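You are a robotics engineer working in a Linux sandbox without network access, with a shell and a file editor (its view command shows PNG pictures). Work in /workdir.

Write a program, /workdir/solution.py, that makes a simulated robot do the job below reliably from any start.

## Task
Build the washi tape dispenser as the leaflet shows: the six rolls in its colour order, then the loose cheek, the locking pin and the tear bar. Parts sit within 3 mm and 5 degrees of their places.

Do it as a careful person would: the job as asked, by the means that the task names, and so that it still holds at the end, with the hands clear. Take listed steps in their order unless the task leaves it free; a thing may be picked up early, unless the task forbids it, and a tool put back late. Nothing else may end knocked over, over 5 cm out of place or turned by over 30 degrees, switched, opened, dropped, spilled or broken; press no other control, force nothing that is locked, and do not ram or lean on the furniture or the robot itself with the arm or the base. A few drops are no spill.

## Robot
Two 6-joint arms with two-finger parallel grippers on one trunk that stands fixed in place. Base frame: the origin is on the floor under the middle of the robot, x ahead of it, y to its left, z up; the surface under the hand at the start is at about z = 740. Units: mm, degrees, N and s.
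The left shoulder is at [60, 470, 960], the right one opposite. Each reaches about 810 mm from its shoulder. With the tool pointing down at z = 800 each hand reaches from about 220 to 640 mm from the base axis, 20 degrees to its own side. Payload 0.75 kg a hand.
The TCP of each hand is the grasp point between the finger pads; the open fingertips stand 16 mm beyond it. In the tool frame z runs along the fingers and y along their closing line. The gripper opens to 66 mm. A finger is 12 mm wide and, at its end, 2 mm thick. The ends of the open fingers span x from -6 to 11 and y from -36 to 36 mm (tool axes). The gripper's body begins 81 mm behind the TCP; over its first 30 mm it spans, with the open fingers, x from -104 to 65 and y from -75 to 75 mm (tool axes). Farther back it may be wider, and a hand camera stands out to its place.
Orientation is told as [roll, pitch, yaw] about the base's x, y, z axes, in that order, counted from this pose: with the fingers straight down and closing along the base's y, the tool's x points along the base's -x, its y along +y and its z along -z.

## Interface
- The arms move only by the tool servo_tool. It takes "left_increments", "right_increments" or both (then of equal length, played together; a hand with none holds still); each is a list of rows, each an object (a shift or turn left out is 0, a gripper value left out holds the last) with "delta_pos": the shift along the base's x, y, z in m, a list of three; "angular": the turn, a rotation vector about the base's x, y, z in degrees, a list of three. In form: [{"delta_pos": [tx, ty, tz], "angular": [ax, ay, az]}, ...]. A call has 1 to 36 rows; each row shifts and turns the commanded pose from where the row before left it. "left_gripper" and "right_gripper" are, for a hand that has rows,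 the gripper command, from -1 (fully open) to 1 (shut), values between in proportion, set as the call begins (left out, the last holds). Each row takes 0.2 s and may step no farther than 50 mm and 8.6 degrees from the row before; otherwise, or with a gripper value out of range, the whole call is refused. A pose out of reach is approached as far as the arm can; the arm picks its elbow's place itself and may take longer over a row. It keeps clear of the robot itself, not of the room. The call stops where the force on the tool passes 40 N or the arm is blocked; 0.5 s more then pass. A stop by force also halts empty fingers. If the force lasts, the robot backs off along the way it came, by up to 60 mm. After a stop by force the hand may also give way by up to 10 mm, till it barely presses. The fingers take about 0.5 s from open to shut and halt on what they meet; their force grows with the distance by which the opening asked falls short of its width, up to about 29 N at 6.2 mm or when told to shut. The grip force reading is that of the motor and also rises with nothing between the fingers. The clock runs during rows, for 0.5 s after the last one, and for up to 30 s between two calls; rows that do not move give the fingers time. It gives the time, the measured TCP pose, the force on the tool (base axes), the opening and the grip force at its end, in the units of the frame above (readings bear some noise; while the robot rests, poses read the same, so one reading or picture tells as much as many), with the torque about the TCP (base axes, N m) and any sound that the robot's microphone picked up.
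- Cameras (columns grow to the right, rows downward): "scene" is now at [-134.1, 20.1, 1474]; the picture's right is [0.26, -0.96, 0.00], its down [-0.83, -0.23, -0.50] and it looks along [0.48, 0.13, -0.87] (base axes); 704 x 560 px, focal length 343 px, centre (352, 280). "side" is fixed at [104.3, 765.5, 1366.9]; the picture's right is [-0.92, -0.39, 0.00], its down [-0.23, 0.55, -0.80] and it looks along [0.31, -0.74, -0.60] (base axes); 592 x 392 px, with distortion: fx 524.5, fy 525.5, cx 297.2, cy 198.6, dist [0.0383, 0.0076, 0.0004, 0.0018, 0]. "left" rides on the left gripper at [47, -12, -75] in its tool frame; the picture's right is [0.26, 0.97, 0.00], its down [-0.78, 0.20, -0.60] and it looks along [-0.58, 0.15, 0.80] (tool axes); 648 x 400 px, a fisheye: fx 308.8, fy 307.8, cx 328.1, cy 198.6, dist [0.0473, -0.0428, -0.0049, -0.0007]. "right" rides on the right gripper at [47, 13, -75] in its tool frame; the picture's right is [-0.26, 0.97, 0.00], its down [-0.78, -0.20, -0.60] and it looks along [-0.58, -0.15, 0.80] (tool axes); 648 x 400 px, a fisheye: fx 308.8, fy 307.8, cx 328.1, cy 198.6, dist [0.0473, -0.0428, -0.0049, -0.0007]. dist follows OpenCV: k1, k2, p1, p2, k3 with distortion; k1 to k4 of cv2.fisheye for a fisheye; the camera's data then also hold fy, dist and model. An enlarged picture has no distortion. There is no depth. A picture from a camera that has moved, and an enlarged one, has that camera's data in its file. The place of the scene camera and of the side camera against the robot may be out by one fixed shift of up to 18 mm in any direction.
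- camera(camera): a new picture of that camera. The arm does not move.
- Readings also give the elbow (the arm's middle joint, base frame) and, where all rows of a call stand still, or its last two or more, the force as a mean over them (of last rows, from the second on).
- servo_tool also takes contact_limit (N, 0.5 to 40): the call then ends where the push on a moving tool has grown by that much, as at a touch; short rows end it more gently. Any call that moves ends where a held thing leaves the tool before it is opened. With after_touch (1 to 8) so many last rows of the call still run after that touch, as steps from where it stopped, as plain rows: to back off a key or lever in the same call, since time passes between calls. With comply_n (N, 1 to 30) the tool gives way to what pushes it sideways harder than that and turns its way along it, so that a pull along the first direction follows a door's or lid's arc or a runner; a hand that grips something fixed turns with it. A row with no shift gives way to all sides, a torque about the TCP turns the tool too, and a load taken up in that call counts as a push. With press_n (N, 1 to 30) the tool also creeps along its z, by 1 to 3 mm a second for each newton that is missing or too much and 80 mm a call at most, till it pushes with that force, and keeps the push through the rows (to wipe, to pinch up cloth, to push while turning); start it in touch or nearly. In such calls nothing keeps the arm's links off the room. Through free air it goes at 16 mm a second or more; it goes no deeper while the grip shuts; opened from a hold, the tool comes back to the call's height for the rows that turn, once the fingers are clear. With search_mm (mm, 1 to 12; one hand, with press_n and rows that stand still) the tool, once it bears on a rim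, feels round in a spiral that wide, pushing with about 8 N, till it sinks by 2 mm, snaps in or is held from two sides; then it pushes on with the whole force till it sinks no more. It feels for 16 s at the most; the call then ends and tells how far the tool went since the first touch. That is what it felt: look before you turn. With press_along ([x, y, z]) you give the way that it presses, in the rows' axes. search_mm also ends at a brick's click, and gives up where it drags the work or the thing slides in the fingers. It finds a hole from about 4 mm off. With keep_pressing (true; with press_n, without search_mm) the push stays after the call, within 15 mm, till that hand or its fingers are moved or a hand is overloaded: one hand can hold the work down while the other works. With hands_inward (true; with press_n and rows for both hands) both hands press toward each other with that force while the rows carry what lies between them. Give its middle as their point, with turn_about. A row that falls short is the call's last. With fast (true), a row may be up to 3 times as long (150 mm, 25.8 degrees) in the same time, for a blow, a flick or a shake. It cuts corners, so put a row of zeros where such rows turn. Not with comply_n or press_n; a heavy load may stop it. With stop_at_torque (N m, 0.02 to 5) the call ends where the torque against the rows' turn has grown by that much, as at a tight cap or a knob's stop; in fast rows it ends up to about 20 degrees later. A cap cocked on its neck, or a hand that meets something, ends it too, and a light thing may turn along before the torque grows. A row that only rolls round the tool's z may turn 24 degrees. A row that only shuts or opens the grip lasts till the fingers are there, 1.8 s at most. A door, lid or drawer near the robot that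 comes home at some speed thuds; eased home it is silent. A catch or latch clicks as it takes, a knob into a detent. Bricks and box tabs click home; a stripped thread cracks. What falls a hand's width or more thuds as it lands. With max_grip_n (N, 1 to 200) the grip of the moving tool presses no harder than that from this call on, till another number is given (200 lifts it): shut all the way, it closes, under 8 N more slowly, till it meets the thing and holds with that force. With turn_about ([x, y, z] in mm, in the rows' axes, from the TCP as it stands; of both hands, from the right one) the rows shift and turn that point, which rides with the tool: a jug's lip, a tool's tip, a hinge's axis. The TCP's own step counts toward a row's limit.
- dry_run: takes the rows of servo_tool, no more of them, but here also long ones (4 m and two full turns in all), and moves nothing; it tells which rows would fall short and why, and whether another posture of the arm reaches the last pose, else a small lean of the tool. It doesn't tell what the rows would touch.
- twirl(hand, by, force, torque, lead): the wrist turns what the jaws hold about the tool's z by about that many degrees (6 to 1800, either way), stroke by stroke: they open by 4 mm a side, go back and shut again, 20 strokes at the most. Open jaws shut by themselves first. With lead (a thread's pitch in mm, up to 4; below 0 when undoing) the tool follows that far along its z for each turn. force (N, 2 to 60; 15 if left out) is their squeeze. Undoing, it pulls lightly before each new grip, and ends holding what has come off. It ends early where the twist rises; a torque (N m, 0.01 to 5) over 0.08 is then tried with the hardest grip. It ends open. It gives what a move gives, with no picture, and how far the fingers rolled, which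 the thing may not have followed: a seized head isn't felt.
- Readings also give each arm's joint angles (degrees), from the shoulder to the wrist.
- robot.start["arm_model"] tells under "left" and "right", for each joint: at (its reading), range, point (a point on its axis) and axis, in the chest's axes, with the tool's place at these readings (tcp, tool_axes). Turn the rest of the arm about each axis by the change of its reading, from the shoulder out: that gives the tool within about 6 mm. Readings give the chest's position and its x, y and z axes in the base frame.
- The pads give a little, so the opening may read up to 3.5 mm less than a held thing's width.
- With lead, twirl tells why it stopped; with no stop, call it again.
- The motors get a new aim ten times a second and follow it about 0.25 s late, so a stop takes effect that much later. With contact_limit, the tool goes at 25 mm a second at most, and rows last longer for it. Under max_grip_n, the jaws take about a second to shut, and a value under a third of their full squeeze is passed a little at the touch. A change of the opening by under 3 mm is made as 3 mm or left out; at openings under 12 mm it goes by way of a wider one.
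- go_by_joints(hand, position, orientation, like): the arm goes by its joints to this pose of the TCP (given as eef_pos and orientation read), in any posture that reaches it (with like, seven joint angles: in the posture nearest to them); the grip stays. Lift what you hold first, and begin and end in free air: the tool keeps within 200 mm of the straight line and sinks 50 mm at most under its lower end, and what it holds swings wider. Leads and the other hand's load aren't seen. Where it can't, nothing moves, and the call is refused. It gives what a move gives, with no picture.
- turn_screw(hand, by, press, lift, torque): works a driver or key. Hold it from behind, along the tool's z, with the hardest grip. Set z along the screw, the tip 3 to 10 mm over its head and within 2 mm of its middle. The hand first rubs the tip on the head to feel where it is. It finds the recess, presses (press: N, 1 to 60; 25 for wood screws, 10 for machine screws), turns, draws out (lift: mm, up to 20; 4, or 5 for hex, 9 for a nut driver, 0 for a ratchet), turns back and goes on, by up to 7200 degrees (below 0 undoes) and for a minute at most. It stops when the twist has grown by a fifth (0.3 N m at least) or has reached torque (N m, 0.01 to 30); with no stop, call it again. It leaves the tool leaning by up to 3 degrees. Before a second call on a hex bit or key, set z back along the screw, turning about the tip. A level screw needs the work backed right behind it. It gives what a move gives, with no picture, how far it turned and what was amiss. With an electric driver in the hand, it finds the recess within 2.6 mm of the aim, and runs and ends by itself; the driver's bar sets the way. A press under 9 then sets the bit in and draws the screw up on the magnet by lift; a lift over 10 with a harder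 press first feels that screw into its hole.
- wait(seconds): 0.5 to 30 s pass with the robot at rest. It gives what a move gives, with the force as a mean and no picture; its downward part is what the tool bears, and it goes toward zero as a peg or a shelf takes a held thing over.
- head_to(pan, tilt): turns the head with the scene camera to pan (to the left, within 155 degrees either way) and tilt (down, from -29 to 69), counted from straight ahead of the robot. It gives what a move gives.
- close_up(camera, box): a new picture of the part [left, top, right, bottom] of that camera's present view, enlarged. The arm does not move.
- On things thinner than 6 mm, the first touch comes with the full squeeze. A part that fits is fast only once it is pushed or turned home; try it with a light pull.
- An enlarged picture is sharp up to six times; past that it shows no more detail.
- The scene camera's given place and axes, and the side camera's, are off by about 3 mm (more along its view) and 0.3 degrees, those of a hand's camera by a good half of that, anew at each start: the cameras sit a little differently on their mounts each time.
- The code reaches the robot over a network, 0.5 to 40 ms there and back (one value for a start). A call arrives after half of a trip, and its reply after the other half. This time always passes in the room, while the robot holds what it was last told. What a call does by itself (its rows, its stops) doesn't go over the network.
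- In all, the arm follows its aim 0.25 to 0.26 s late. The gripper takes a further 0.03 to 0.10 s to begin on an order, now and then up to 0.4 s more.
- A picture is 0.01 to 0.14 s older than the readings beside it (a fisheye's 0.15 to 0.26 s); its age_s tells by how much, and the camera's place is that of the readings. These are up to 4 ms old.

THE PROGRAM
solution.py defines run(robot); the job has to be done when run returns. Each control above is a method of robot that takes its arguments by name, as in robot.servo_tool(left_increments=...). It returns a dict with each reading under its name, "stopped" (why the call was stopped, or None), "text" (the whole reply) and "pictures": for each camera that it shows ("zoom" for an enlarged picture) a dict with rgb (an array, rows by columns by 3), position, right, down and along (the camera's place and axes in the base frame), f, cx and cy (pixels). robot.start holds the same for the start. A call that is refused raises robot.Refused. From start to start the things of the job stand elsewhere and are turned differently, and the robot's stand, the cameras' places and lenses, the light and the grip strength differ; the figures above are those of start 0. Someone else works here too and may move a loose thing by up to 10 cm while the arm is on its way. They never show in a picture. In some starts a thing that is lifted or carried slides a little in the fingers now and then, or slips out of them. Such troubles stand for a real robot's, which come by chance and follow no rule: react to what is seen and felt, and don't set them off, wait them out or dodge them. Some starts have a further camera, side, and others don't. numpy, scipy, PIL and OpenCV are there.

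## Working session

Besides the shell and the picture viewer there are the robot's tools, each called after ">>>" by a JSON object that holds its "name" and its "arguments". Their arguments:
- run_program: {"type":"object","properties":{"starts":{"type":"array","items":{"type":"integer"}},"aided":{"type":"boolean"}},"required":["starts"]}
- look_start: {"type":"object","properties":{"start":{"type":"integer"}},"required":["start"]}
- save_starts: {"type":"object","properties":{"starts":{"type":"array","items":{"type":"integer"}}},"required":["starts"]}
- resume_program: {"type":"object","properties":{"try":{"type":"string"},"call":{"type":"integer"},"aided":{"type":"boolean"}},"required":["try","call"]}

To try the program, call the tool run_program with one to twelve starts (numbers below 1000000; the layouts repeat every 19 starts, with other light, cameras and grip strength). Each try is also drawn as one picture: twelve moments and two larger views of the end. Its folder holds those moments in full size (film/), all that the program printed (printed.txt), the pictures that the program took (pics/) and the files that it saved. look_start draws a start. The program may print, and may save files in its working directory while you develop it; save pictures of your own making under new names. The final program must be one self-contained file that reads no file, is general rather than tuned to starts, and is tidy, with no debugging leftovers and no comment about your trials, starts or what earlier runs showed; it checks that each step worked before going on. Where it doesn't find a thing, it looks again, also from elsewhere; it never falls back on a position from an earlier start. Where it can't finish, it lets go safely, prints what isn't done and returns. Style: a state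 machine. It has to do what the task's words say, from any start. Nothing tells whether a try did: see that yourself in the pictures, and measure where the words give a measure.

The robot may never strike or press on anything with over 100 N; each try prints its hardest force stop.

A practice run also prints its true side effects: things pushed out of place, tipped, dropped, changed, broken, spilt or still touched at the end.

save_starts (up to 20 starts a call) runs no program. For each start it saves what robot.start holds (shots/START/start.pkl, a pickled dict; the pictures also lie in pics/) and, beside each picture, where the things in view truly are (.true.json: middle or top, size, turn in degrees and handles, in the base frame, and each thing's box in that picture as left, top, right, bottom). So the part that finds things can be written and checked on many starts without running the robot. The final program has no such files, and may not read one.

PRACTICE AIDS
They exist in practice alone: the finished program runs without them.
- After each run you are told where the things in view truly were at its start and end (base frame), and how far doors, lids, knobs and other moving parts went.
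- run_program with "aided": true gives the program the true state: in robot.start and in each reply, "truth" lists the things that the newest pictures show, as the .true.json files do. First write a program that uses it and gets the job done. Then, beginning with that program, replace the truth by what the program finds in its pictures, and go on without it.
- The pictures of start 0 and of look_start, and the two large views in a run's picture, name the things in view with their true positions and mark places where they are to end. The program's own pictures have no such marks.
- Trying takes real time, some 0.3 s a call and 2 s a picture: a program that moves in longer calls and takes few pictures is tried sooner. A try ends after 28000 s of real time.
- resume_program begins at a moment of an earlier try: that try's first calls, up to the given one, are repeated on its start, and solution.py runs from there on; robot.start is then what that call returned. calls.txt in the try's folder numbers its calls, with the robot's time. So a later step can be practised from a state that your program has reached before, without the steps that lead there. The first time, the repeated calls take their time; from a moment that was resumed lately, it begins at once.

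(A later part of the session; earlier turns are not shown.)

```bash
cd /workdir && cat src/50_arm.py && cat src/90_dev.py && cat build.py
```

```text
# ---------------------------------------------------------------- an arm

DOWN = turn(y=180)
# Sections of a finger in tool axes: z, x from and to, y from and to (counted from the pad).
FINGER = np.array([(15.5, -3, 8, 0, 2.5), (-10, -11, 12.5, 0, 12.5), (-35, -19, 17, 6, 22), (-40, -22, 27, 5, 28),
                   (-70, -22, 24, 6, 28)])
PALM = np.vstack([box_points(centre, half, 0, 18) for centre, half in (
    ((0, 0, -90.5), (35, 75, 20.5)), ((-67, 0, -108), (37, 23, 27)), ((47.5, 0, -82.5), (17.5, 25, 17.5)),
    ((0, 0, -170), (35, 30, 60)))])


def finger_mesh(side):
    return Mesh(solid(2, [(z, np.array([(a, c), (b, c), (b, d), (a, d)]) * (1, side)) for z, a, b, c, d in FINGER], BLACK))


def finger_points():
    points = []
    for z in np.r_[15.5:-20:-3.5, -25:-71:-7.5]:
        a, b, c, d = (np.interp(-z, -FINGER[:, 0], column) for column in FINGER.T[1:])
        points += [(x, y, z) for x in (a, (a + b) / 2, b) for y in (c, d)]
    return np.array(points)


class Arm:
    """One arm with its hand camera.

    The joint readings are off by unknown amounts, which a Kalman filter learns from the hand camera:
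    bias holds six joint offsets, a shift, and a six-fold remainder that fades as the hand moves on.
    The joints are soft and stick, so each command leads by their droop, by their play along the way
    they are to go, and by a share of the misses so far.
    """

    UPPER, FOREARM, HAND = (59.55, 0, 300), 300.0, 199.7
    LOW, HIGH = np.array([-170, -98, 25, -165, 12, -169]), np.array([170, 67.5, 168, 165, 122, 169])
    PLAY, STILL = np.array([0.13, 0.84, 0.48, 0.16, 0.25, 0.15]), np.array([0.025, 0.025, 0.03, 0.06, 0.06, 0.1])
    REMAINDER = np.array([1.5, 1.5, 1.5, 0.5, 0.5, 0.5])
    UNKNOWN = np.diag(np.r_[0.8, 1.2, 2.5, 3, 2.5, 3, 7, 7, 2, REMAINDER] ** 2)
    PAD = finger_points()

    def __init__(self, robot, name):
        side = 1 if name == 'left' else -1
        self.robot, self.name = robot, name
        self.shoulder = np.array(robot.start['chest position']) + (60, 470 * side, 0)
        self.signs = np.array([-side, 1, 1, -side, 1, -side])
        self.home = shift(290, 450 * side, 1030) @ DOWN
        self.tool = Node(name, shift())
        self.camera = Node('camera', shift(), self.tool)
        self.fingers = [Node('finger', shift(), self.tool, finger_mesh(s)) for s in (1, -1)]
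        self.grip, self.settled, self.held, self.white = Node('grip', shift(), self.tool), shift(), None, None
        self.bias = np.zeros(15)
        self.spread = self.UNKNOWN.copy()
        self.note(robot.start)
        self.aim = pose(self.frames(self.joints)[-1][:3, 3], DOWN[:3, :3])
        self.lead = np.r_[self.droop(self.aim)[:3], 0, 0, 0]
        self.learn(self.sensitivity()[:3], np.zeros(3), np.full(3, 9.0))

    # kinematics

    def frames(self, joints):
        """The frame after each joint, and the tool's."""
        out, t = [], pose(self.shoulder)
        for k, offset in enumerate((0, 0, self.UPPER, (0, 0, self.FOREARM), 0, 0)):
            t = t @ pose(offset, rot((0, joints[k], 0) if k in (1, 2, 4) else (0, 0, joints[k])))
            out.append(t)
        return out + [t @ shift(z=self.HAND)]

    def jacobian(self, joints):
        *frames, tool = self.frames(joints)
        axes = np.array([frame[:3, 1 if k in (1, 2, 4) else 2] for k, frame in enumerate(frames)])
        levers = tool[:3, 3] - np.array(frames)[:, :3, 3]
        return np.hstack([np.radians(np.cross(axes, levers)), axes]).T

    def tool_at(self, joints):
        """Where the tool truly is at these joint readings."""
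        return changed(self.frames(joints + self.bias[:6])[-1], self.bias[9:] + np.r_[self.bias[6:9], 0, 0, 0])

    def solve(self, tools):
        """The joint readings that put the tool at these true poses; not a number where none do."""
        tools = np.asarray(tools)
        axes = rot(-self.bias[12:]) @ tools[..., :3, :3]
        wrist = tools[..., :3, 3] - self.bias[6:9] - self.bias[9:12] - self.HAND * axes[..., 2] - self.shoulder
        x, y, z = np.moveaxis(wrist, -1, 0)
        upper, bend = np.hypot(*self.UPPER[::2]), np.arctan2(*self.UPPER[::2])
        cosine = (x * x + y * y + z * z - upper ** 2 - self.FOREARM ** 2) / (2 * upper * self.FOREARM)
        elbow, waist = np.arccos(np.where(np.abs(cosine) < 1, cosine, np.nan)), np.arctan2(y, x)
        lift = np.arctan2(np.hypot(x, y), z) - np.arctan2(self.FOREARM * np.sin(elbow), upper + self.FOREARM * np.cos(elbow))
        cw, sw, cp, sp = np.cos(waist), np.sin(waist), np.cos(lift + elbow), np.sin(lift + elbow)
        forearm = np.moveaxis(np.array([[cw * cp, sw * cp, -sp], [-sw, cw, 0 * cw], [cw * sp, sw * sp, cp]]), (0, 1), (-2, -1))
        m = np.moveaxis(forearm @ axes, (-2, -1), (0, 1))
        joints = [waist, lift - bend, elbow + bend, np.arctan2(m[1, 2], m[0, 2]), np.arccos(np.clip(m[2, 2], -1, 1)),
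                  np.arctan2(m[2, 1], -m[2, 0])]
        return np.degrees(np.stack(joints, -1)) - self.bias[:6]

    def spare(self, joints):
        """Degrees left to the nearer limit of each joint."""
        return np.nan_to_num(np.minimum(joints - self.LOW, self.HIGH - joints), nan=-99)

    def room(self, joints, opening, things):
        """The least clearance of hand and forearm at these joint readings."""
        tool, elbow = self.tool_at(joints), self.frames(joints + self.bias[:6])[2][:3, 3]
        finger = self.PAD + (0, opening / 2, 0)
        points = np.vstack([apply(tool, np.vstack([finger, finger * (1, -1, 1), PALM])),
                            np.linspace(apply(tool, (0, 0, -self.HAND)), elbow, 8)])
        return clearance(points, np.repeat([1.0, 7.0, 50.0], [2 * len(finger), len(PALM), 8]), things)

    # what the readings and the camera tell

    def note(self, reply):
        angles = np.delete(reply[self.name + '_joint angles'], 2) * self.signs
        turned = Rotation.from_euler('xyz', reply[self.name + '_orientation'], degrees=True).as_matrix()
        miss = change(self.frames(angles)[-1], pose(reply[self.name + '_eef_pos'], turned) @ DOWN)
        rows = np.vstack([np.eye(6), self.jacobian(angles)])
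        self.joints = angles + np.linalg.lstsq(rows, np.r_[np.zeros(6), miss], rcond=None)[0]
        self.opening = reply[self.name + '_gripper_width']
        self.tool.local = self.tool_at(self.joints)
        for finger, side in zip(self.fingers, (1, -1)):
            finger.local = shift(y=side * self.opening / 2)

    def sensitivity(self):
        return np.hstack([self.jacobian(self.joints + self.bias[:6]), np.eye(6, 3), np.eye(6)])

    def doubt(self):
        """How far the tool may be from where it is thought to be."""
        rows = self.sensitivity()
        return np.sqrt(np.diag(rows @ self.spread @ rows.T) + np.repeat([0.7, 0.3], 3) ** 2)

    def learn(self, rows, miss, noise):
        gain = self.spread @ rows.T @ np.linalg.inv(rows @ self.spread @ rows.T + np.diag(noise ** 2))
        self.bias += gain @ miss
        self.spread -= gain @ rows @ self.spread

    def mistrust(self):
        """What was learned may have come from a thing that had been moved."""
        self.spread += self.UNKNOWN / 3

    def seen_at(self, where, doubt):
        self.learn(self.sensitivity(), change(self.tool_at(self.joints), where), doubt + np.repeat([0.5, 0.15], 3))
        self.bias[9:] += change(self.tool_at(self.joints), where)
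        self.tool.local = self.tool_at(self.joints)

    def picture(self):
        picture = self.robot.close_up(camera=self.name, box=[124, 0, 524, 400])['pictures']['zoom']
        self.camera.local = inv(self.frames(self.joints)[-1]) @ camera_pose(picture)
        view = View(picture, self.camera, self.white)
        self.white = view.white
        return view

    # moving

    def droop(self, tool):
        """How the tool hangs below its command and tips out of it."""
        out = (tool[:3, 3] - self.shoulder) * (1, 1, 0)
        return np.r_[0, 0, -0.04 * np.linalg.norm(out), 0.0036 * np.cross((0, 0, 1), out) - 0.74 * tool[:3, 1]]

    def command(self, aims, opening=None):
        """Sends the command through these joint positions."""
        rows, before = [], self.tool.local
        for aim in aims:
            aim = self.frames(aim)[-1]
            aim = changed(aim, self.lead - self.droop(aim))
            step = change(self.aim, aim)
            count = int(max(gap(self.aim, aim) / (45, 8))) + 1
            rows += [{'delta_pos': (step[:3] / count / 1000).tolist(), 'angular': (step[3:] / count).tolist()}] * count
            self.aim = aim
        grip = {} if opening is None else {self.name + '_gripper': float(np.clip(1 - opening / 33, -1, 1))}
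        for first in range(0, len(rows), 36):
            reply = self.robot.servo_tool(**{self.name + '_increments': rows[first:first + 36]}, **grip)
            self.note(reply)
            if reply['stopped']:
                self.aim = self.frames(self.joints)[-1]
                self.aim = changed(self.aim, self.lead - self.droop(self.aim))
                break
        keep = np.exp(-np.linalg.norm(change(before, self.tool.local) / np.repeat([200, 60], 3)))
        fade = np.r_[np.ones(9), np.full(6, keep)]
        self.bias *= fade
        self.spread = self.spread * np.outer(fade, fade) + np.diag((1 - fade ** 2) * np.r_[np.zeros(9), self.REMAINDER ** 2])
        self.tool.local = self.tool_at(self.joints)
        if reply['stopped']:
            raise Trouble(f"the {self.name} arm stopped: {reply['stopped']}")

    def follow(self, path, gain=0.8, most=8.0, opening=None):
        """Runs through these joint readings, then leads by a share of the miss more, up to most mm."""
        if self.spare(np.array(path)).min() < -2:
            raise Trouble(f'the {self.name} arm cannot reach there')
        aims, at, way = [], self.joints, np.zeros(6)
        for joints in path:
            moves = np.abs(joints - at) > self.STILL
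            at, way = np.where(moves, joints, at), np.where(moves, np.sign(joints - at), way)
            play = self.PLAY + (0, 0.47 * np.sin(np.radians(joints[1])), 0, 0, 0, 0)
            aims += [joints + way * play] if aims else [self.joints + way * play, joints + way * play]
        self.command(aims + aims[-1:], opening)
        miss = change(self.frames(self.joints)[-1], self.frames(path[-1])[-1])
        self.lead = self.lead + miss * min(gain, most / (np.linalg.norm(miss[:3]) + 1e-6))

    def straight(self, goal, stride):
        """Poses on the straight way from the tool to the goal."""
        start = self.tool.pose
        count = int(max(gap(start, goal) / (stride, stride / 3))) + 1
        return [changed(start, change(start, goal) * k / count) for k in range(1, count + 1)]

    def go(self, goal, within=1.5):
        """Goes straight to a pose through free air."""
        for _ in range(4):
            self.follow(self.solve(self.straight(goal, 12)), 0.6)
            if (gap(self.tool.pose, goal) < (within, within / 2)).all():
                break

    def feel(self, goal, stride, within=0.9):
        """Goes to a pose in short steps, with a few newtons at most. Tells whether nothing held it up."""
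        way = self.straight(goal, stride)
        for where in way:
            lags, lead = [], self.lead
            while len(lags) < 4 and min(lags, default=np.inf) > (within if where is way[-1] else 2.2):
                self.follow([self.solve(where)], 0.3, 1.0)
                lags.append(gap(self.tool.pose, where)[0])
            if min(lags) > 2.2:
                self.lead = lead
                self.rest()
                return False
        return True

    def drag(self, goal):
        """Draws something heavy to a pose: the command runs ahead till the load follows."""
        way, lead = self.straight(goal, 8), self.lead
        for where in way + way[-1:] * 4:
            self.follow([self.solve(where)], 0.5, 4.0)
            if gap(self.tool.pose, goal)[0] < 6 or gap(self.tool.pose, where)[0] > 30:
                break
        self.lead = lead

    def take(self, part, grasp, seat):
        """The part rides between the fingers, which have centred it and set it square when the tool was at seat."""
        off = change(shift(), inv(seat) @ part.pose @ grasp)
        self.grip.local = self.settled = changed(shift(), off * (1, 0, 1, 0, 1, 0))
        self.held, part.parent, part.local = part, self.grip, inv(grasp)

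    def rest(self, opening=None, rows=2):
        """Takes the lead off the command, so that the arm stays without pressing, and sets the fingers."""
        self.command([self.joints] * rows, opening)




# ================================================================ DEV
import time as _time, pickle as _pickle, traceback as _tb
np.set_printoptions(linewidth=200, suppress=True, precision=1)
_D = dict(n=0, f=open('dev.txt', 'w'), moves=[], truth={}, t=0, views=[])
def _log(*a):
    print('%6.1f' % _D['t'], *a, file=_D['f'], flush=True)
def _overlay(v, things, wanted):
    im = np.ascontiguousarray(v.rgb).copy()
    for c in v.contours(things, wanted):
        for p, pl in zip(v.project(apply(c.thing.pose, c.model)), c.plain):
            cv2.circle(im, tuple(np.round(p * 8).astype(int).tolist()), 7, (0, 255, 255) if pl else (255, 0, 255), -1, cv2.LINE_AA, 3)
    return im
def _save(v, things, tag):
    _D['n'] += 1
    cv2.imwrite('o%03d_%s.jpg' % (_D['n'], tag.replace(' ', '')), _overlay(v, things, [t for t in things if t.name not in ('finger', 'deck')])[..., ::-1], [1, 80])
    return _D['n']
class _Robot:
    def __init__(s, r): s.r = r; s.start = r.start; s.Refused = r.Refused; s.calls = 0
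    def __getattr__(s, n):
        def call(**k):
            s.calls += 1
            r = getattr(s.r, n)(**k); _D['t'] = r.get('t', _D['t']); _D['calls'] = s.calls
            if r.get('truth'): _D['truth'] = r['truth']
            if n == 'servo_tool':
                _D['reply'] = r
                if r['stopped'] or 'reach' in r['text'] or 'sound' in r['text'] or 'heard' in r['text']:
                    _log('NOTE', r['stopped'], [l for l in r['text'].split('\n') if not l.startswith(('left', 'right', 'chest', 'head', 't:', 'truth'))])
            return r
        return call
_refit = refit
def refit(view, things, wanted, free, node, *a, **k):
    before = node.local; fit = _refit(view, things, wanted, free, node, *a, **k)
    _D['last'] = _D.get('last', '') + ' | %s %.2f/%d %s' % (wanted[0].name, *fit.support(wanted[0]), change(before, node.local))
    _D['view'] = view, things
    return fit
_look = HandEye.look
def look(s, arm, target=None):
    _D['last'] = ''; job = _D['job']; _D['view'] = None
    _D['views'].append(dict(n=_D['n'] + 1, call=_D['calls'] + 1, arm=arm.name, target=job.head.things.index(target) if target else None, white=arm.white,
        things=[(t.local, t.parent and t.parent.name) for t in job.head.things], bias=arm.bias.copy(), spread=arm.spread.copy(), joints=arm.joints, opening=arm.opening, grip=arm.grip.local))
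    try: _look(s, arm, target)
    finally:
        if _D['view']:
            n = _save(*_D['view'], arm.name)
            rel = ''
            if arm.held and target: 
                m = inv(target.pose) @ arm.held.pose; rel = 'at %s' % m[:3, 3]
            _log('look', n, 'c%d' % _D['calls'], _D['last'], rel, 'w', arm.opening)
HandEye.look = look
_follow = Arm.follow
def follow(s, path, *a, **k):
    q0, lead = s.joints.copy(), s.lead.copy()
    _follow(s, path, *a, **k)
    _D['moves'].append((s.name, _D['t'], q0, np.array(path)[-1], s.joints.copy(), lead, np.array(path)[-2] if len(path) > 1 else q0, None, len(path), a, s.held is not None, _D['reply'][s.name + '_ft_force'], change(s.tool_at(np.array(path)[-1]), s.tool.pose)))
    if len(path) > 4: _log('travel', s.name, len(path), 'miss', _D['moves'][-1][-1], 'lead', s.lead)
Arm.follow = follow
_feel = Arm.feel
def feel(s, goal, *a, **k):
    n = _D['calls']; ok = _feel(s, goal, *a, **k)
    _log('  feel', ok, _D['calls'] - n, change(goal, s.tool.pose), 'F', _D['reply'][s.name + '_ft_force'])
    return ok
Arm.feel = feel
_inspect = Job.inspect
def inspect(s):
    _inspect(s); n = _save(s.head.view_of(s.stand.centre, 115), s.head.known(), 'scene')
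    _log('inspect', n, *['%s %s%s' % (p.name, apply(p.local, p.middle) - apply(p.place, p.middle), '' if s.seated(p, 2.4) else ' OFF') for p in s.mounted()])
Job.inspect = inspect
def _wrap(name):
    f = getattr(Job, name)
    def g(s):
        t0 = _time.process_time(); _log('==', name, s.part.name if s.part else '', 'call', _D.get('calls', 0))
        try: out = f(s)
        except Exception as e:
            _log('TROUBLE', repr(e)); print('[%s c%d n%d]' % (s.part.name if s.part else '', _D.get('calls', 0), _D['n']), end=' '); raise
        if name == 'survey' or name == 'choose' and _D.get('was') == 'recover':
            n = _save(s.head.overview(), s.head.known(), 'all'); _log('found', n, s.head.error, 'missing', [t.name for t in s.head.things if not t.located])
        _D['was'] = name
        if name == 'prepare' or name == 'resume':
            h = s.plan.hold; loc = s.part.located; lean = lambda t: round(angle(t[:3, 2], (0, 0, -1)))
            _log('plan', h.arm.name, round(s.plan.cost, 1), s.plan.anchor.name, s.plan.route[-1].where[:3, 3], 'lean', loc and lean(s.part.pose @ h.grasp), lean(s.plan.anchor.pose @ s.plan.route[-1].where @ h.grasp), 'cpu', round(_time.process_time() - t0, 1))
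        return out
    g.__name__ = name; setattr(Job, name, g)
for _n in 'survey choose search draw_near prepare pick carry insert release recover resume finish'.split():
    if hasattr(Job, _n): _wrap(_n)
def run(robot):
    job = _D['job'] = Job(_Robot(robot))
    try: job.run()
    except Exception: print(_tb.format_exc()[-900:]); _log(_tb.format_exc())
    _pickle.dump(_D['moves'], open('moves.pkl', 'wb')); _pickle.dump(_D['views'], open('looks.pkl', 'wb'))
    for a in job.arms: _log(a.name, 'bias', a.bias[:9])
    _pickle.dump({t.name: t.pose for t in job.head.known()}, open('end.pkl', 'wb'))
    print('calls', _D.get('calls'), 'looks', _D['n'], 'cpu', round(_time.process_time()))
import glob,sys
fs=sorted(glob.glob('/workdir/src/[1-8]*.py'))+(['/workdir/src/90_dev.py'] if 'final' not in sys.argv else [])
s='\n\n\n'.join(open(f).read().strip('\n') for f in fs)+'\n'
compile(s,'solution.py','exec');open('/workdir/solution.py','w').write(s);print(len(s.split('\n')),'lines')
```

```bash
cd /workdir && cat src/10_geom.py src/20_mesh.py src/25_palette.py src/27_parts.py
```

```text
"""Builds the washi tape dispenser: six rolls in the leaflet's order, cheek, pin and tear bar.

Every part has a small polygon model. Models are fitted to enlarged pictures, first of the head
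camera to find things, then of the hand cameras to set a held part against the stand. Lengths are
in mm, angles in degrees, poses are 4x4 matrices in the base frame.
"""
import itertools
from collections import Counter
from dataclasses import dataclass, replace

import cv2
import numpy as np
from scipy.spatial.transform import Rotation


# ---------------------------------------------------------------- poses

def unit(v):
    return np.asarray(v, float) / (np.linalg.norm(v) + 1e-12)


def rot(vector):
    """Rotation matrix of a rotation vector in degrees."""
    return cv2.Rodrigues(np.radians(np.asarray(vector, float)))[0]


def rotvec(matrix):
    return Rotation.from_matrix(matrix[:3, :3]).as_rotvec(degrees=True)


def pose(position=(0, 0, 0), rotation=None):
    out = np.eye(4)
    out[:3, 3] = position
    if rotation is not None:
        out[:3, :3] = rotation
    return out


def shift(x=0.0, y=0.0, z=0.0):
    return pose((x, y, z))


def turn(x=0.0, y=0.0, z=0.0):
    return pose(rotation=rot((x, y, z)))


def inv(t):
    return pose(-t[:3, :3].T @ t[:3, 3], t[:3, :3].T)


def apply(t, points):
    return np.asarray(points, float) @ t[:3, :3].T + t[:3, 3]


def change(a, b):
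    """The step from one pose to another as six numbers: shift, then rotation vector."""
    return np.r_[b[:3, 3] - a[:3, 3], rotvec(b[:3, :3] @ a[:3, :3].T)]


def changed(a, step):
    return pose(a[:3, 3] + step[:3], rot(step[3:]) @ a[:3, :3])


def gap(a, b):
    """Distance and angle between two poses."""
    return np.linalg.norm(change(a, b).reshape(2, 3), axis=1)


def yaw_of(t):
    return np.degrees(np.arctan2(t[1, 0], t[0, 0]))


def angle(a, b):
    return np.degrees(np.arccos(np.clip(unit(a) @ unit(b), -1, 1)))


def swing(a, b):
    """The smallest rotation that takes direction a to direction b."""
    return rot(unit(np.cross(a, b)) * angle(a, b))


# ---------------------------------------------------------------- models

MATERIALS = ('grey', 'black', 'teal', 'wood', 'walnut', 'brass',
             'blue', 'yellow', 'red', 'green', 'purple', 'orange')
GREY, BLACK, TEAL, WOOD, WALNUT, BRASS = range(6)
COLOURS = MATERIALS[6:]


class Mesh:
    """Closed solids of flat faces. A solid is a list of equally long rings joined by quads.

    A face that is seen at a slope under graze only mirrors what is behind it, so it doesn't show.
    tips tells by their middles which edges are short but telling; these count more.
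    """

    def __init__(self, *solids, graze=1e-5, tips=None):
        points, faces, self.graze = np.zeros((0, 3)), [], graze
        for rings, paint, closed in solids:
            count, size = np.shape(rings)[:2]
            own, index = np.unique(np.concatenate(rings), axis=0, return_index=True, return_inverse=True)[1:]
            index = own[index].reshape(count, size) + len(points)
            points, paint = np.vstack([points, *rings]), np.broadcast_to(paint, count)
            hull = [(index[np.ix_([i, (i + 1) % count], [j, (j + 1) % size])].ravel()[[0, 1, 3, 2]], paint[i])
                    for i in range(count - (not closed)) for j in range(size)]
            if not closed:
                hull += [(index[0, ::-1], paint[0]), (index[-1], paint[-1])]
            way = 1 if sum(self.area(points[f]) @ points[f[0]] for f, _ in hull) > 0 else -1
            corners = [frozenset(f) for f, _ in hull]
            faces += [(f[::way], p) for f, p in hull if corners.count(frozenset(f)) == 1]
        self.points, self.faces, self.paint = points, [f for f, _ in faces], np.array([p for _, p in faces])
        self.normals = np.array([unit(self.area(self.points[f])) for f in self.faces])
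        self.anchors = np.array([f[0] for f in self.faces])
        shared = {}
        for k, face in enumerate(self.faces):
            for a, b in zip(face, np.roll(face, -1)):
                shared.setdefault((min(a, b), max(a, b)), []).append(k)
        self.edges, self.sides = np.array(list(shared)), np.array(list(shared.values()))
        one, other = self.sides.T
        self.stress = np.where(tips(*points[self.edges].mean(1).T), 4, 1) if tips else np.ones(len(self.edges))
        self.marked = ((self.normals[one] * self.normals[other]).sum(1) < 0.5) | (self.paint[one] != self.paint[other])

    def seen(self, where):
        """At this pose in a camera's frame: the points, the faces' normals and offsets, and which faces show."""
        points, normals = apply(where, self.points), self.normals @ where[:3, :3].T
        offsets = (normals * points[self.anchors]).sum(1)
        return points, normals, offsets, offsets < -self.graze * np.linalg.norm(points.mean(0))

    @staticmethod
    def area(polygon):
        return np.cross(polygon, np.roll(polygon, -1, 0)).sum(0)


def rounded(corners, steps=4):
    """Outline through corners (u, v, radius), each rounded by its radius."""
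    out = []
    for before, here, after in zip(np.roll(corners, 1, 0), np.array(corners, float), np.roll(corners, -1, 0)):
        if here[2] == 0:
            out.append(here[:2])
            continue
        a, b = unit(before[:2] - here[:2]), unit(after[:2] - here[:2])
        half = np.radians(angle(a, b)) / 2
        centre = here[:2] + unit(a + b) * here[2] / np.sin(half)
        ends = [here[:2] + d * here[2] / np.tan(half) - centre for d in (a, b)]
        out += [centre + here[2] * unit(ends[0] * (1 - s) + ends[1] * s) for s in np.linspace(0, 1, steps + 1)]
    return np.array(out)


def oblong(u, v, radius=0.0):
    return rounded([(-u, -v, radius), (u, -v, radius), (u, v, radius), (-u, v, radius)], 3)


def circle(radius, count=32):
    a = np.arange(count) * 2 * np.pi / count
    return radius * np.c_[np.cos(a), np.sin(a)]


def solid(axis, sections, paint, at=(0, 0, 0), closed=False):
    """A solid along an axis from sections (place on the axis, outline in the other two axes)."""
    return [np.insert(outline, axis, s, axis=1) + at for s, outline in sections], paint, closed


def lathe(axis, profile, paint, at=(0, 0, 0), closed=False):
    return solid(axis, [(s, circle(r)) for s, r in profile], paint, at, closed)


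def cuboid(size, paint, at):
    return solid(2, [(s * size[2] / 2, oblong(size[0] / 2, size[1] / 2)) for s in (-1, 1)], paint, at)


# Tones of each material, counted from the table's: mean, spread and the three correlations.
PALETTE = (
    ('grey', (0.00, 0.00, -0.14), (0.019, 0.024, 0.165), (-0.25, -0.11, 0.10)),
    ('grey', (0.03, -0.04, -0.66), (0.035, 0.045, 0.217), (-0.72, -0.17, 0.17)),
    ('black', (0.02, 0.00, -1.67), (0.030, 0.036, 0.286), (0.10, -0.16, 0.18)),
    ('teal', (-0.21, 0.04, -0.87), (0.039, 0.027, 0.225), (-0.13, -0.05, 0.43)),
    ('wood', (0.26, -0.32, -0.54), (0.033, 0.054, 0.246), (-0.71, -0.17, 0.20)),
    ('wood', (0.165, -0.16, -0.55), (0.033, 0.040, 0.180), (-0.60, 0.00, 0.00)),
    ('walnut', (0.23, -0.14, -1.18), (0.057, 0.070, 0.265), (-0.82, -0.25, 0.22)),
    ('brass', (0.41, -0.91, -1.42), (0.071, 0.104, 0.254), (-0.28, -0.85, 0.19)),
    ('brass', (0.24, -0.76, -0.53), (0.019, 0.050, 0.168), (-0.32, -0.30, 0.19)),
    ('blue', (-0.27, 0.38, -0.67), (0.054, 0.049, 0.331), (-0.79, 0.51, -0.43)),
    ('blue', (-0.39, 0.47, -0.59), (0.055, 0.038, 0.161), (-0.73, 0.13, -0.01)),
    ('yellow', (0.17, -0.79, -0.47), (0.029, 0.106, 0.337), (-0.65, -0.72, 0.52)),
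    ('yellow', (0.17, -0.92, -0.30), (0.021, 0.075, 0.180), (-0.27, -0.49, 0.21)),
    ('red', (0.85, -0.05, -0.68), (0.133, 0.031, 0.183), (-0.30, -0.52, 0.45)),
    ('red', (0.94, -0.07, -1.25), (0.060, 0.030, 0.310), (-0.21, 0.55, -0.26)),
    ('green', (-0.41, -0.35, -0.71), (0.052, 0.042, 0.295), (0.68, 0.30, 0.49)),
    ('green', (-0.54, -0.42, -0.63), (0.037, 0.035, 0.174), (0.57, -0.04, 0.28)),
    ('purple', (0.29, 0.46, -0.64), (0.056, 0.070, 0.380), (0.82, -0.78, -0.55)),
    ('purple', (0.35, 0.59, -0.49), (0.031, 0.045, 0.154), (0.70, -0.19, -0.03)),
    ('orange', (0.55, -0.63, -0.91), (0.053, 0.115, 0.351), (-0.83, -0.54, 0.30)),
    ('orange', (0.55, -0.67, -0.44), (0.037, 0.114, 0.169), (-0.82, -0.51, 0.54)),
)


# ---------------------------------------------------------------- the things of the job

TABLE = 740.0
# The stand's x runs along the axle from the fixed cheek to the tenon; the slots lie toward -y.
AXLE = shift(0, 7, 56)
ROLL_PLACES = [AXLE @ shift(x, 0, -1.7) for x in -51.8 + 15.71 * np.arange(6)]
CHEEK_PLACE, PIN_PLACE, BAR_PLACE = AXLE @ shift(43), shift(55.2, 7, 12), shift(-12.5, -32, 44)
CHEEK_OUTLINE = rounded([(-50, -44, 0), (30, -44, 0), (30, 28, 11.6), (-24.1, 28, 7.9), (-28, 6, 0), (-36.3, 6, 1.9),
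                         (-36.3, -6, 0), (-41.7, -6, 0), (-41.7, 6, 1.9), (-50, 6, 1.9)])
SHEET = turn(x=62)


@dataclass(eq=False)
class Kind:
    """What is known of a sort of thing.

    blocks: (centre, half size, rounding about x) of the room it takes. lies: how it can rest, above
    the table. period: the turn about the vertical that leaves it alike. wobble: its tilt at rest.
    proof: the share of its outline that a picture must bear out.
    """
    mesh: Mesh
    blocks: list
    material: int
    lies: list
    period: float = 360.0
    wobble: float = 0.1
    proof: float = 0.68


def stand_kind():
    at = AXLE[:3, 3]
    plate = [(z, oblong(87.5 - cut, 49 - cut, 3.8 - cut))
             for z, cut in ((0, 3.5), (1.05, 1.05), (3.5, 0), (8.5, 0), (10.95, 1.05), (12, 3.5))]
    mesh = Mesh(solid(2, plate, TEAL), solid(0, [(-76, CHEEK_OUTLINE), (-60, CHEEK_OUTLINE)], WOOD, at),
                lathe(0, [(-60, 13.6), (32, 13.6), (35, 10.6)], WOOD, at),
                solid(0, [(x, oblong(h, h, 0.8)) for x, h in ((35, 9.1), (67.5, 9.1), (70, 6.6))], WOOD, at),
                lathe(2, [(8, 3.65), (9.15, 3.65)], WALNUT, at + (55.2, 0, 0)))
    blocks = [((0, 0, 6), (87.5, 49, 6), 0), ((-68, 9, 48), (8, 28, 36), 8), ((-68, -31, 37), (8, 12, 25), 0),
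              ((-12.5, 7, 56), (47.5, 13.5, 13.5), 13.5), ((52.5, 7, 56), (17.5, 9, 9), 0)]
    return Kind(mesh, blocks, TEAL, [shift()])


def roll_kind(colour):
    paint = MATERIALS.index(colour)
    section = [(-7.5, 15.35), (-7.5, 16.3), (-7.5, 22.2), (7.5, 22.2), (7.5, 16.3), (7.5, 15.35)]
    mesh = Mesh(lathe(0, section, [GREY, paint, paint, paint, GREY, GREY], closed=True))
    lies = [shift(z=27), shift(z=22.2), shift(z=7.5) @ turn(y=-90)]
    return Kind(mesh, [((0, 0, 0), (7.5, 22, 22), 22)], paint, lies, 180, 1.0)


def cheek_kind():
    hole = [(-9.6, -44), (-9.6, -9.6), (-9.6, 9.6), (9.6, 9.6), (9.6, -9.6), (-9.6, -9.6), (-9.6, -44)]
    outline = np.vstack([CHEEK_OUTLINE[:1], hole, CHEEK_OUTLINE[1:]])
    lies = [shift(z=44), shift(z=8) @ turn(y=90), shift(z=8) @ turn(y=-90), shift(z=30) @ turn(x=-90)]
    return Kind(Mesh(solid(0, [(-8, outline), (8, outline)], WOOD)),
                [((0, 2, -8), (8, 28, 36), 8), ((0, -38, -19), (8, 12, 25), 0)], WOOD, lies)


def pin_kind():
    mesh = Mesh(lathe(2, [(0, 0.9), (1.1, 2.2), (3.6, 2.95), (76.5, 2.95)], BRASS),
                lathe(2, [(76.5, 8), (89, 8), (90.2, 7.75), (91.1, 7.1), (91.75, 6.2), (92, 5)], WALNUT),
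                tips=lambda x, y, z: z < 4)
    return Kind(mesh, [((0, 0, 38), (3, 3, 38), 0), ((0, 0, 84), (8, 8, 8), 0)], BRASS,
                [shift(z=4), shift(z=3) @ turn(y=86.2)], 360, 1.5)


def bar_kind():
    outline = np.array([(-69, 32), (-69, 6), (-45, 6), (-45, 0), (45, 0), (45, 6), (69, 6), (69, 32)], float)
    return Kind(Mesh(solid(1, [(-2, outline), (2, outline)], BRASS), graze=0.2, tips=lambda x, y, z: (abs(x) > 68) & (z > 31)),
                [((0, 0, 19), (69, 2, 13), 0), ((0, 0, 3), (45, 2, 3), 0)], BRASS,
                [shift(z=20), shift(z=2) @ turn(x=90)], 360, 1.0)


def rest_kind():
    half = np.array([(26, 0), (26, 4.6), (21.5, 4.6), (21.5, 10), (13.4, 10), (13.4, 4.6)])
    outline = np.vstack([half, half[::-1] * (-1, 1)])
    return Kind(Mesh(solid(0, [(-85, outline), (85, outline)], WALNUT)),
                [((0, 0, 2.5), (85, 26, 2.5), 0), ((0, 0, 5), (85, 21.5, 5), 0)], WALNUT, [shift()], 180, proof=0.55)


def block_kind():
    return Kind(Mesh(cuboid((195, 44, 26), WALNUT, (0, 0, 13))), [((0, 0, 13), (97.5, 22, 13), 0)], WALNUT,
                [shift()], 180, proof=0.5)


def leaflet_kind():
    outline = np.array([(0, 0), (193, 0), (141, 265)], float)
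    blocks = [((0, 100 + z * 0.27, z), (210, 95 - z * 0.27 + 5, 10), 0) for z in range(10, 271, 20)]
    return Kind(Mesh(solid(0, [(-210, outline), (210, outline)], GREY)), blocks, GREY, [shift()])


def deck_kind():
    """The robot's own plate, which reaches over the near edge of the table."""
    return Kind(Mesh(cuboid((300, 1100, 20), BLACK, (0, 0, 0))), [((0, 0, 0), (150, 550, 10), 0)], GREY, [shift()])
```

```bash
cd /workdir && cat src/30_vision.py
```

```text
# ---------------------------------------------------------------- pictures

class Node:
    """A frame that rides on its parent: a thing with a model, a hand or a camera."""

    def __init__(self, name, local, parent=None, mesh=None):
        self.name, self.local, self.parent, self.mesh = name, local, parent, mesh

    @property
    def pose(self):
        return self.local if self.parent is None else self.parent.pose @ self.local

    @property
    def located(self):
        return self.local is not None and (self.parent is None or self.parent.located)

    def put(self, where, parent=None):
        self.parent = parent
        self.local = where if parent is None else inv(parent.pose) @ where

    def rides_on(self, node):
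        return self is node or (self.parent is not None and self.parent.rides_on(node))


def camera_pose(picture):
    axes = np.array([picture['right'], picture['down'], picture['along']], float).T
    u, _, v = np.linalg.svd(axes)
    return pose(picture['position'], u @ v)


def tones(rgb):
    """Per pixel: log red over green, log blue over green, log brightness."""
    level = np.log(np.asarray(rgb, np.float32) + 8)
    red, green, blue = np.moveaxis(level, -1, 0)
    return np.stack([red - green, blue - green, (red + 2 * green + blue) / 4], -1)


def classify(tone):
    """Share of each material in explaining tones that are counted from the table's."""
    flat = tone.reshape(-1, 3)
    out = np.zeros((len(MATERIALS), len(flat)), np.float32)
    for name, mean, spread, ties in PALETTE:
        cov = np.eye(3)
        cov[[0, 0, 1], [1, 2, 2]] = cov[[1, 2, 2], [0, 0, 1]] = ties
        root = np.linalg.inv(np.linalg.cholesky(cov * np.outer(spread, spread))).astype(np.float32)
        d = (flat - np.float32(mean)) @ root.T
        out[MATERIALS.index(name)] += np.prod(np.diag(root)) / (1 + np.einsum('ij,ij->i', d, d) / 8) ** 6
    out /= out.sum(0) + 1e-4
    return out.reshape((-1,) + tone.shape[:-1])


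class View:
    """An enlarged picture, white-balanced on the table, and the camera frame that took it.

    white is the table's tone in that camera; without it, it is taken from this picture.
    """

    def __init__(self, picture, camera, white=None):
        self.camera, self.rgb = camera, picture['rgb']
        self.f, self.centre = picture['f'], np.array([picture['cx'], picture['cy']]) - 0.5
        self.size = np.array(self.rgb.shape[1::-1])
        self.tone = tones(cv2.GaussianBlur(np.float32(self.rgb), (0, 0), 0.9))
        self.white = self.work_area_tone() if white is None else white
        self.tone -= self.table_tone(self.white)
        self.share = classify(self.tone)

    def work_area_tone(self):
        v, u = np.mgrid[:self.size[1]:4, :self.size[0]:4].reshape(2, -1)
        x, y, _ = self.on_level(np.c_[u, v], TABLE).T
        tone = self.tone[v, u][(x > 250) & (x < 620) & (np.abs(y) < 450)]
        return np.median(tone[tone[:, 2] > np.percentile(tone[:, 2], 80) - 0.5], 0)

    def table_tone(self, white):
        tone = self.tone[::6, ::6].reshape(-1, 3)
        plain = tone[(np.linalg.norm(tone[:, :2] - white[:2], axis=1) < 0.12) & (tone[:, 2] > white[2] - 0.6)]
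        return np.median(plain, 0) if len(plain) > 300 else white

    def pixels(self, local):
        return self.f * local[..., :2] / np.maximum(local[..., 2:], 1e-3) + self.centre

    def project(self, points):
        return self.pixels(apply(inv(self.camera.pose), points))

    def on_level(self, pixels, height):
        """Where the rays of these pixels meet a level plane."""
        camera = self.camera.pose
        flat = (np.asarray(pixels, float) - self.centre) / self.f
        rays = np.insert(flat, 2, 1.0, axis=-1) @ camera[:3, :3].T
        return camera[:3, 3] + rays * (height - camera[2, 3]) / np.minimum(rays[..., 2:], -1e-3)

    def render(self, things, scale=1.0):
        """Inverse depth, material and index of the thing for each pixel (-1 where there is none)."""
        width, height = (self.size * scale).astype(int)
        near = np.zeros((height, width), np.float32)
        paint, owner = np.full((2, height, width), -1, np.int8)
        f, centre = self.f * scale, (self.centre + 0.5) * scale - 0.5
        xs, ys = np.float32((np.arange(width) - centre[0]) / f), np.float32((np.arange(height) - centre[1]) / f)
        for number, thing in enumerate(things):
            mesh = thing.mesh
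            points, normals, offsets, front = mesh.seen(inv(self.camera.pose) @ thing.pose)
            flat = f * points[:, :2] / np.maximum(points[:, 2:], 8) + centre
            if points[:, 2].max() < 8 or (flat.max(0) < 0).any() or (flat.min(0) > (width, height)).any():
                continue
            fixed, depths = np.round(flat * 8).astype(np.int32), np.maximum(points[:, 2], 8).tolist()
            for k in np.flatnonzero(front):
                corners = fixed[mesh.faces[k]]
                x, y, w, h = cv2.boundingRect(corners >> 3)
                x0, y0, x1, y1 = max(x, 0), max(y, 0), min(x + w + 1, width), min(y + h + 1, height)
                if x1 <= x0 or y1 <= y0:
                    continue
                mask = cv2.fillPoly(np.zeros((y1 - y0, x1 - x0), np.uint8), [corners - (8 * x0, 8 * y0)], 1, shift=3)
                a, b, c = (normals[k] / offsets[k]).tolist()
                own = [depths[i] for i in mesh.faces[k]]
                value = np.minimum(a * xs[x0:x1] + (b * ys[y0:y1] + c)[:, None], 1 / min(own))
                box = np.s_[y0:y1, x0:x1]
                wins = (value > near[box]) & mask.view(bool)
                near[box][wins], paint[box][wins], owner[box][wins] = value[wins], mesh.paint[k], number
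        return near, paint, owner

    def best_shift(self, things, wanted, limit, scale=0.25):
        """The shift in pixels that best lays the wanted things on their materials, and its gain."""
        _, paint, owner = self.render(things, scale)
        own = np.isin(owner, [things.index(thing) for thing in wanted])
        pad = int(limit * scale)
        score = np.zeros((2 * pad + 1, 2 * pad + 1), np.float32)
        small = lambda layer: cv2.resize(layer, paint.shape[::-1], interpolation=cv2.INTER_AREA)
        for k in np.unique(paint[own & (paint > BLACK)]):
            proof = (1.6 * small(self.share[k]) + 0.6 * small(self.share[BLACK]) - 0.6) * (own | (paint != k))
            score += cv2.matchTemplate(np.pad(proof, pad), np.float32(own & (paint == k)), cv2.TM_CCORR)
        score -= 0.02 * np.hypot(*np.mgrid[-pad:pad + 1, -pad:pad + 1])
        best = np.unravel_index(score.argmax(), score.shape)
        return (np.array(best[::-1]) - pad) / scale, float(score[best])

    def contours(self, things, wanted):
        """Points on the visible edges of the wanted things, with the materials on their two sides."""
        near, paint, _ = self.render(things)
        farthest, out = cv2.erode(near, np.ones((3, 3), np.uint8)), []
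        for thing in wanted:
            t, mesh = inv(self.camera.pose) @ thing.pose, thing.mesh
            points, _, _, front = mesh.seen(t)
            front = front[mesh.sides]
            shown = (front[:, 0] != front[:, 1]) | (front.all(1) & mesh.marked)
            shown &= (points[mesh.edges, 2] > 8).all(1)
            edges = mesh.edges[shown]
            span = np.diff(self.pixels(points)[edges], axis=1)[:, 0]
            length = np.linalg.norm(span, axis=1) + 1e-6
            count = np.clip(np.round(length / 5), 1, 150).astype(int)
            which = np.repeat(np.arange(len(edges)), count)
            along = (np.arange(len(which)) - (np.cumsum(count) - count)[which] + 0.5) / count[which]
            ends = mesh.points[edges[which]]
            model = ends[:, 0] + along[:, None] * (ends[:, 1] - ends[:, 0])
            local = apply(t, model)
            at, normal = self.pixels(local), (span[:, ::-1] * (1, -1) / length[:, None])[which]
            keep = np.flatnonzero(((at > 5) & (at < self.size - 6)).all(1))
            look = lambda image, step: image[tuple(np.round(at[keep] + step * normal[keep]).astype(int).T[::-1])]
            keep = keep[look(farthest, 0) * (local[keep, 2] - 0.6) < 1]
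            sides = np.maximum(np.c_[look(paint, -3), look(paint, 3)], GREY)
            telling = (sides != BLACK).all(1) & (np.sort(sides) != (WOOD, BRASS)).any(1)
            keep, sides = keep[telling], sides[telling]
            step = np.abs(look(near, -3) - look(near, 3)) * local[keep, 2] ** 2
            weight = np.minimum(length / count / 5, 1) * mesh.stress[shown]
            if len(keep):
                out.append(Contour(self, thing, model[keep], normal[keep], sides, weight[which][keep], step))
        return out


class Contour:
    """Edge points of one thing in one view, and where the picture shows them."""

    def __init__(self, view, thing, model, normal, sides, weight, step):
        self.view, self.thing, self.model, self.normal, self.sides = view, thing, model, normal, sides
        self.plain = sides[:, 0] == sides[:, 1]
        self.weight = weight * np.where(self.plain, np.where(step > 4, 0.4, 0.2), 1.0)

    def match(self, reach):
        """Searches across each edge for the step that best parts its two materials."""
        view, count = self.view, len(self.model)
        at = view.project(apply(self.thing.pose, self.model))
        steps = np.arange(-reach - 4, reach + 5)
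        line = at[:, None] + steps[:, None] * self.normal[:, None]
        aside = 1.5 * (self.normal[:, ::-1] * (1, -1))[:, None]
        read = lambda image, where: cv2.remap(image, np.float32(where), None, cv2.INTER_LINEAR, None, cv2.BORDER_REPLICATE)
        level = np.float32(view.rgb)
        level = sum(read(level, line + k * aside) for k in (-1, 0, 1)) / 3
        level = cv2.GaussianBlur(level, (5, 1), 0.9)
        slope = np.linalg.norm(level[:, 5:-3] - level[:, 3:-5], axis=2) / (level.mean((1, 2))[:, None] + 15)
        share = np.array([read(layer, line) for layer in view.share])
        before = lambda p: sum(p[:, k:k + 2 * reach + 1] for k in range(3)) / 3
        after = lambda p: sum(p[:, 6 + k:6 + k + 2 * reach + 1] for k in range(3)) / 3
        first, second = (share[self.sides[:, k], np.arange(count)] for k in (0, 1))
        parting = (before(first) - after(first) + after(second) - before(second)) / 2
        parting = np.where(self.plain[:, None], 0.6 * np.minimum(before(first), after(first)), parting)
        dark = np.maximum(before(share[BLACK]), after(share[BLACK]))
        peak = np.zeros_like(slope, bool)
        peak[:, 1:-1] = (slope[:, 1:-1] >= slope[:, :-2]) & (slope[:, 1:-1] > slope[:, 2:])
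        quality = peak * np.clip(parting, 0, 1) * np.clip((slope - 0.03) / 0.12, 0, 1) * (dark < 0.5)
        best = (quality * np.sqrt(slope) / (1 + (steps[4:-4] / reach) ** 2)).argmax(1).clip(1, 2 * reach - 1)
        a, b, c = (slope[np.arange(count), best + k] for k in (-1, 0, 1))
        offset = best - reach + np.clip((c - a) / np.maximum(4 * b - 2 * a - 2 * c, 1e-6), -0.5, 0.5)
        self.quality = np.clip(quality[np.arange(count), best] * 2.5, 0, 1)
        self.found = at + offset[:, None] * self.normal
        self.open = dark[:, reach] < 0.5

    def misses(self):
        """Pixels between model and picture across each edge, the points, and the pixels' slope by them."""
        view = self.view
        points = apply(self.thing.pose, self.model)
        camera = view.camera.pose
        local = apply(inv(camera), points)
        miss = ((view.pixels(local) - self.found) * self.normal).sum(1)
        slope = np.c_[self.normal, -(self.normal * local[:, :2]).sum(1) / local[:, 2]] * view.f / local[:, 2:]
        return miss, points, slope @ camera[:3, :3].T

    def jacobian(self, nodes, points, slope):
        blocks = []
        for node in nodes:
            sign = int(self.thing.rides_on(node)) - int(self.view.camera.rides_on(node))
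            axes = sign * (np.eye(3) if node.parent is None else node.parent.pose[:3, :3])
            blocks += [slope @ axes, np.radians(np.cross(points - node.pose[:3, 3], slope) @ axes)]
        return np.hstack(blocks)


class Fit:
    """Moves the free frames till the edges of the wanted things lie on those in the views.

    free gives for each frame how far it may be off (mm and degrees, in its parent's axes), counted
    from where it is now or from the local pose given for it in origins.
    """

    def __init__(self, views, things, wanted, free, reaches=(14, 9, 5, 3), origins=None):
        nodes = list(free)
        origin = [(origins or {}).get(node, node.local) for node in nodes]
        stiffness = 1 / np.maximum(np.concatenate([free[node] for node in nodes]), 1e-3) ** 2
        for reach in reaches:
            self.contours = [c for view in views for c in view.contours(things, wanted)]
            for scale in (reach / 2, reach / 3.5):
                for contour in self.contours:
                    contour.match(reach)
                for _ in range(3):
                    normal = np.diag(stiffness)
                    pull = stiffness * np.concatenate([change(o, n.local) for o, n in zip(origin, nodes)])
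                    for contour in self.contours:
                        miss, points, slope = contour.misses()
                        rows = contour.jacobian(nodes, points, slope)
                        weight = 0.5 * contour.weight * contour.quality / (1 + (miss / scale) ** 2) ** 2
                        normal += rows.T @ (rows * weight[:, None])
                        pull += rows.T @ (weight * miss)
                    for node, step in zip(nodes, np.linalg.solve(normal, -pull).reshape(-1, 6)):
                        node.local = changed(node.local, step)
        self.doubt = dict(zip(nodes, np.sqrt(np.diag(np.linalg.inv(normal))).reshape(-1, 6)))

    def support(self, thing):
        """The share of the thing's unhidden outline that the pictures bear out, and its length in pixels."""
        agreed = total = 0.0
        for contour in self.contours:
            if contour.thing is thing:
                weight = contour.weight * contour.open * ~contour.plain
                agreed += weight @ (contour.quality / (1 + (contour.misses()[0] / 1.8) ** 4))
                total += weight.sum()
        return agreed / (total + 2), 5 * agreed
```

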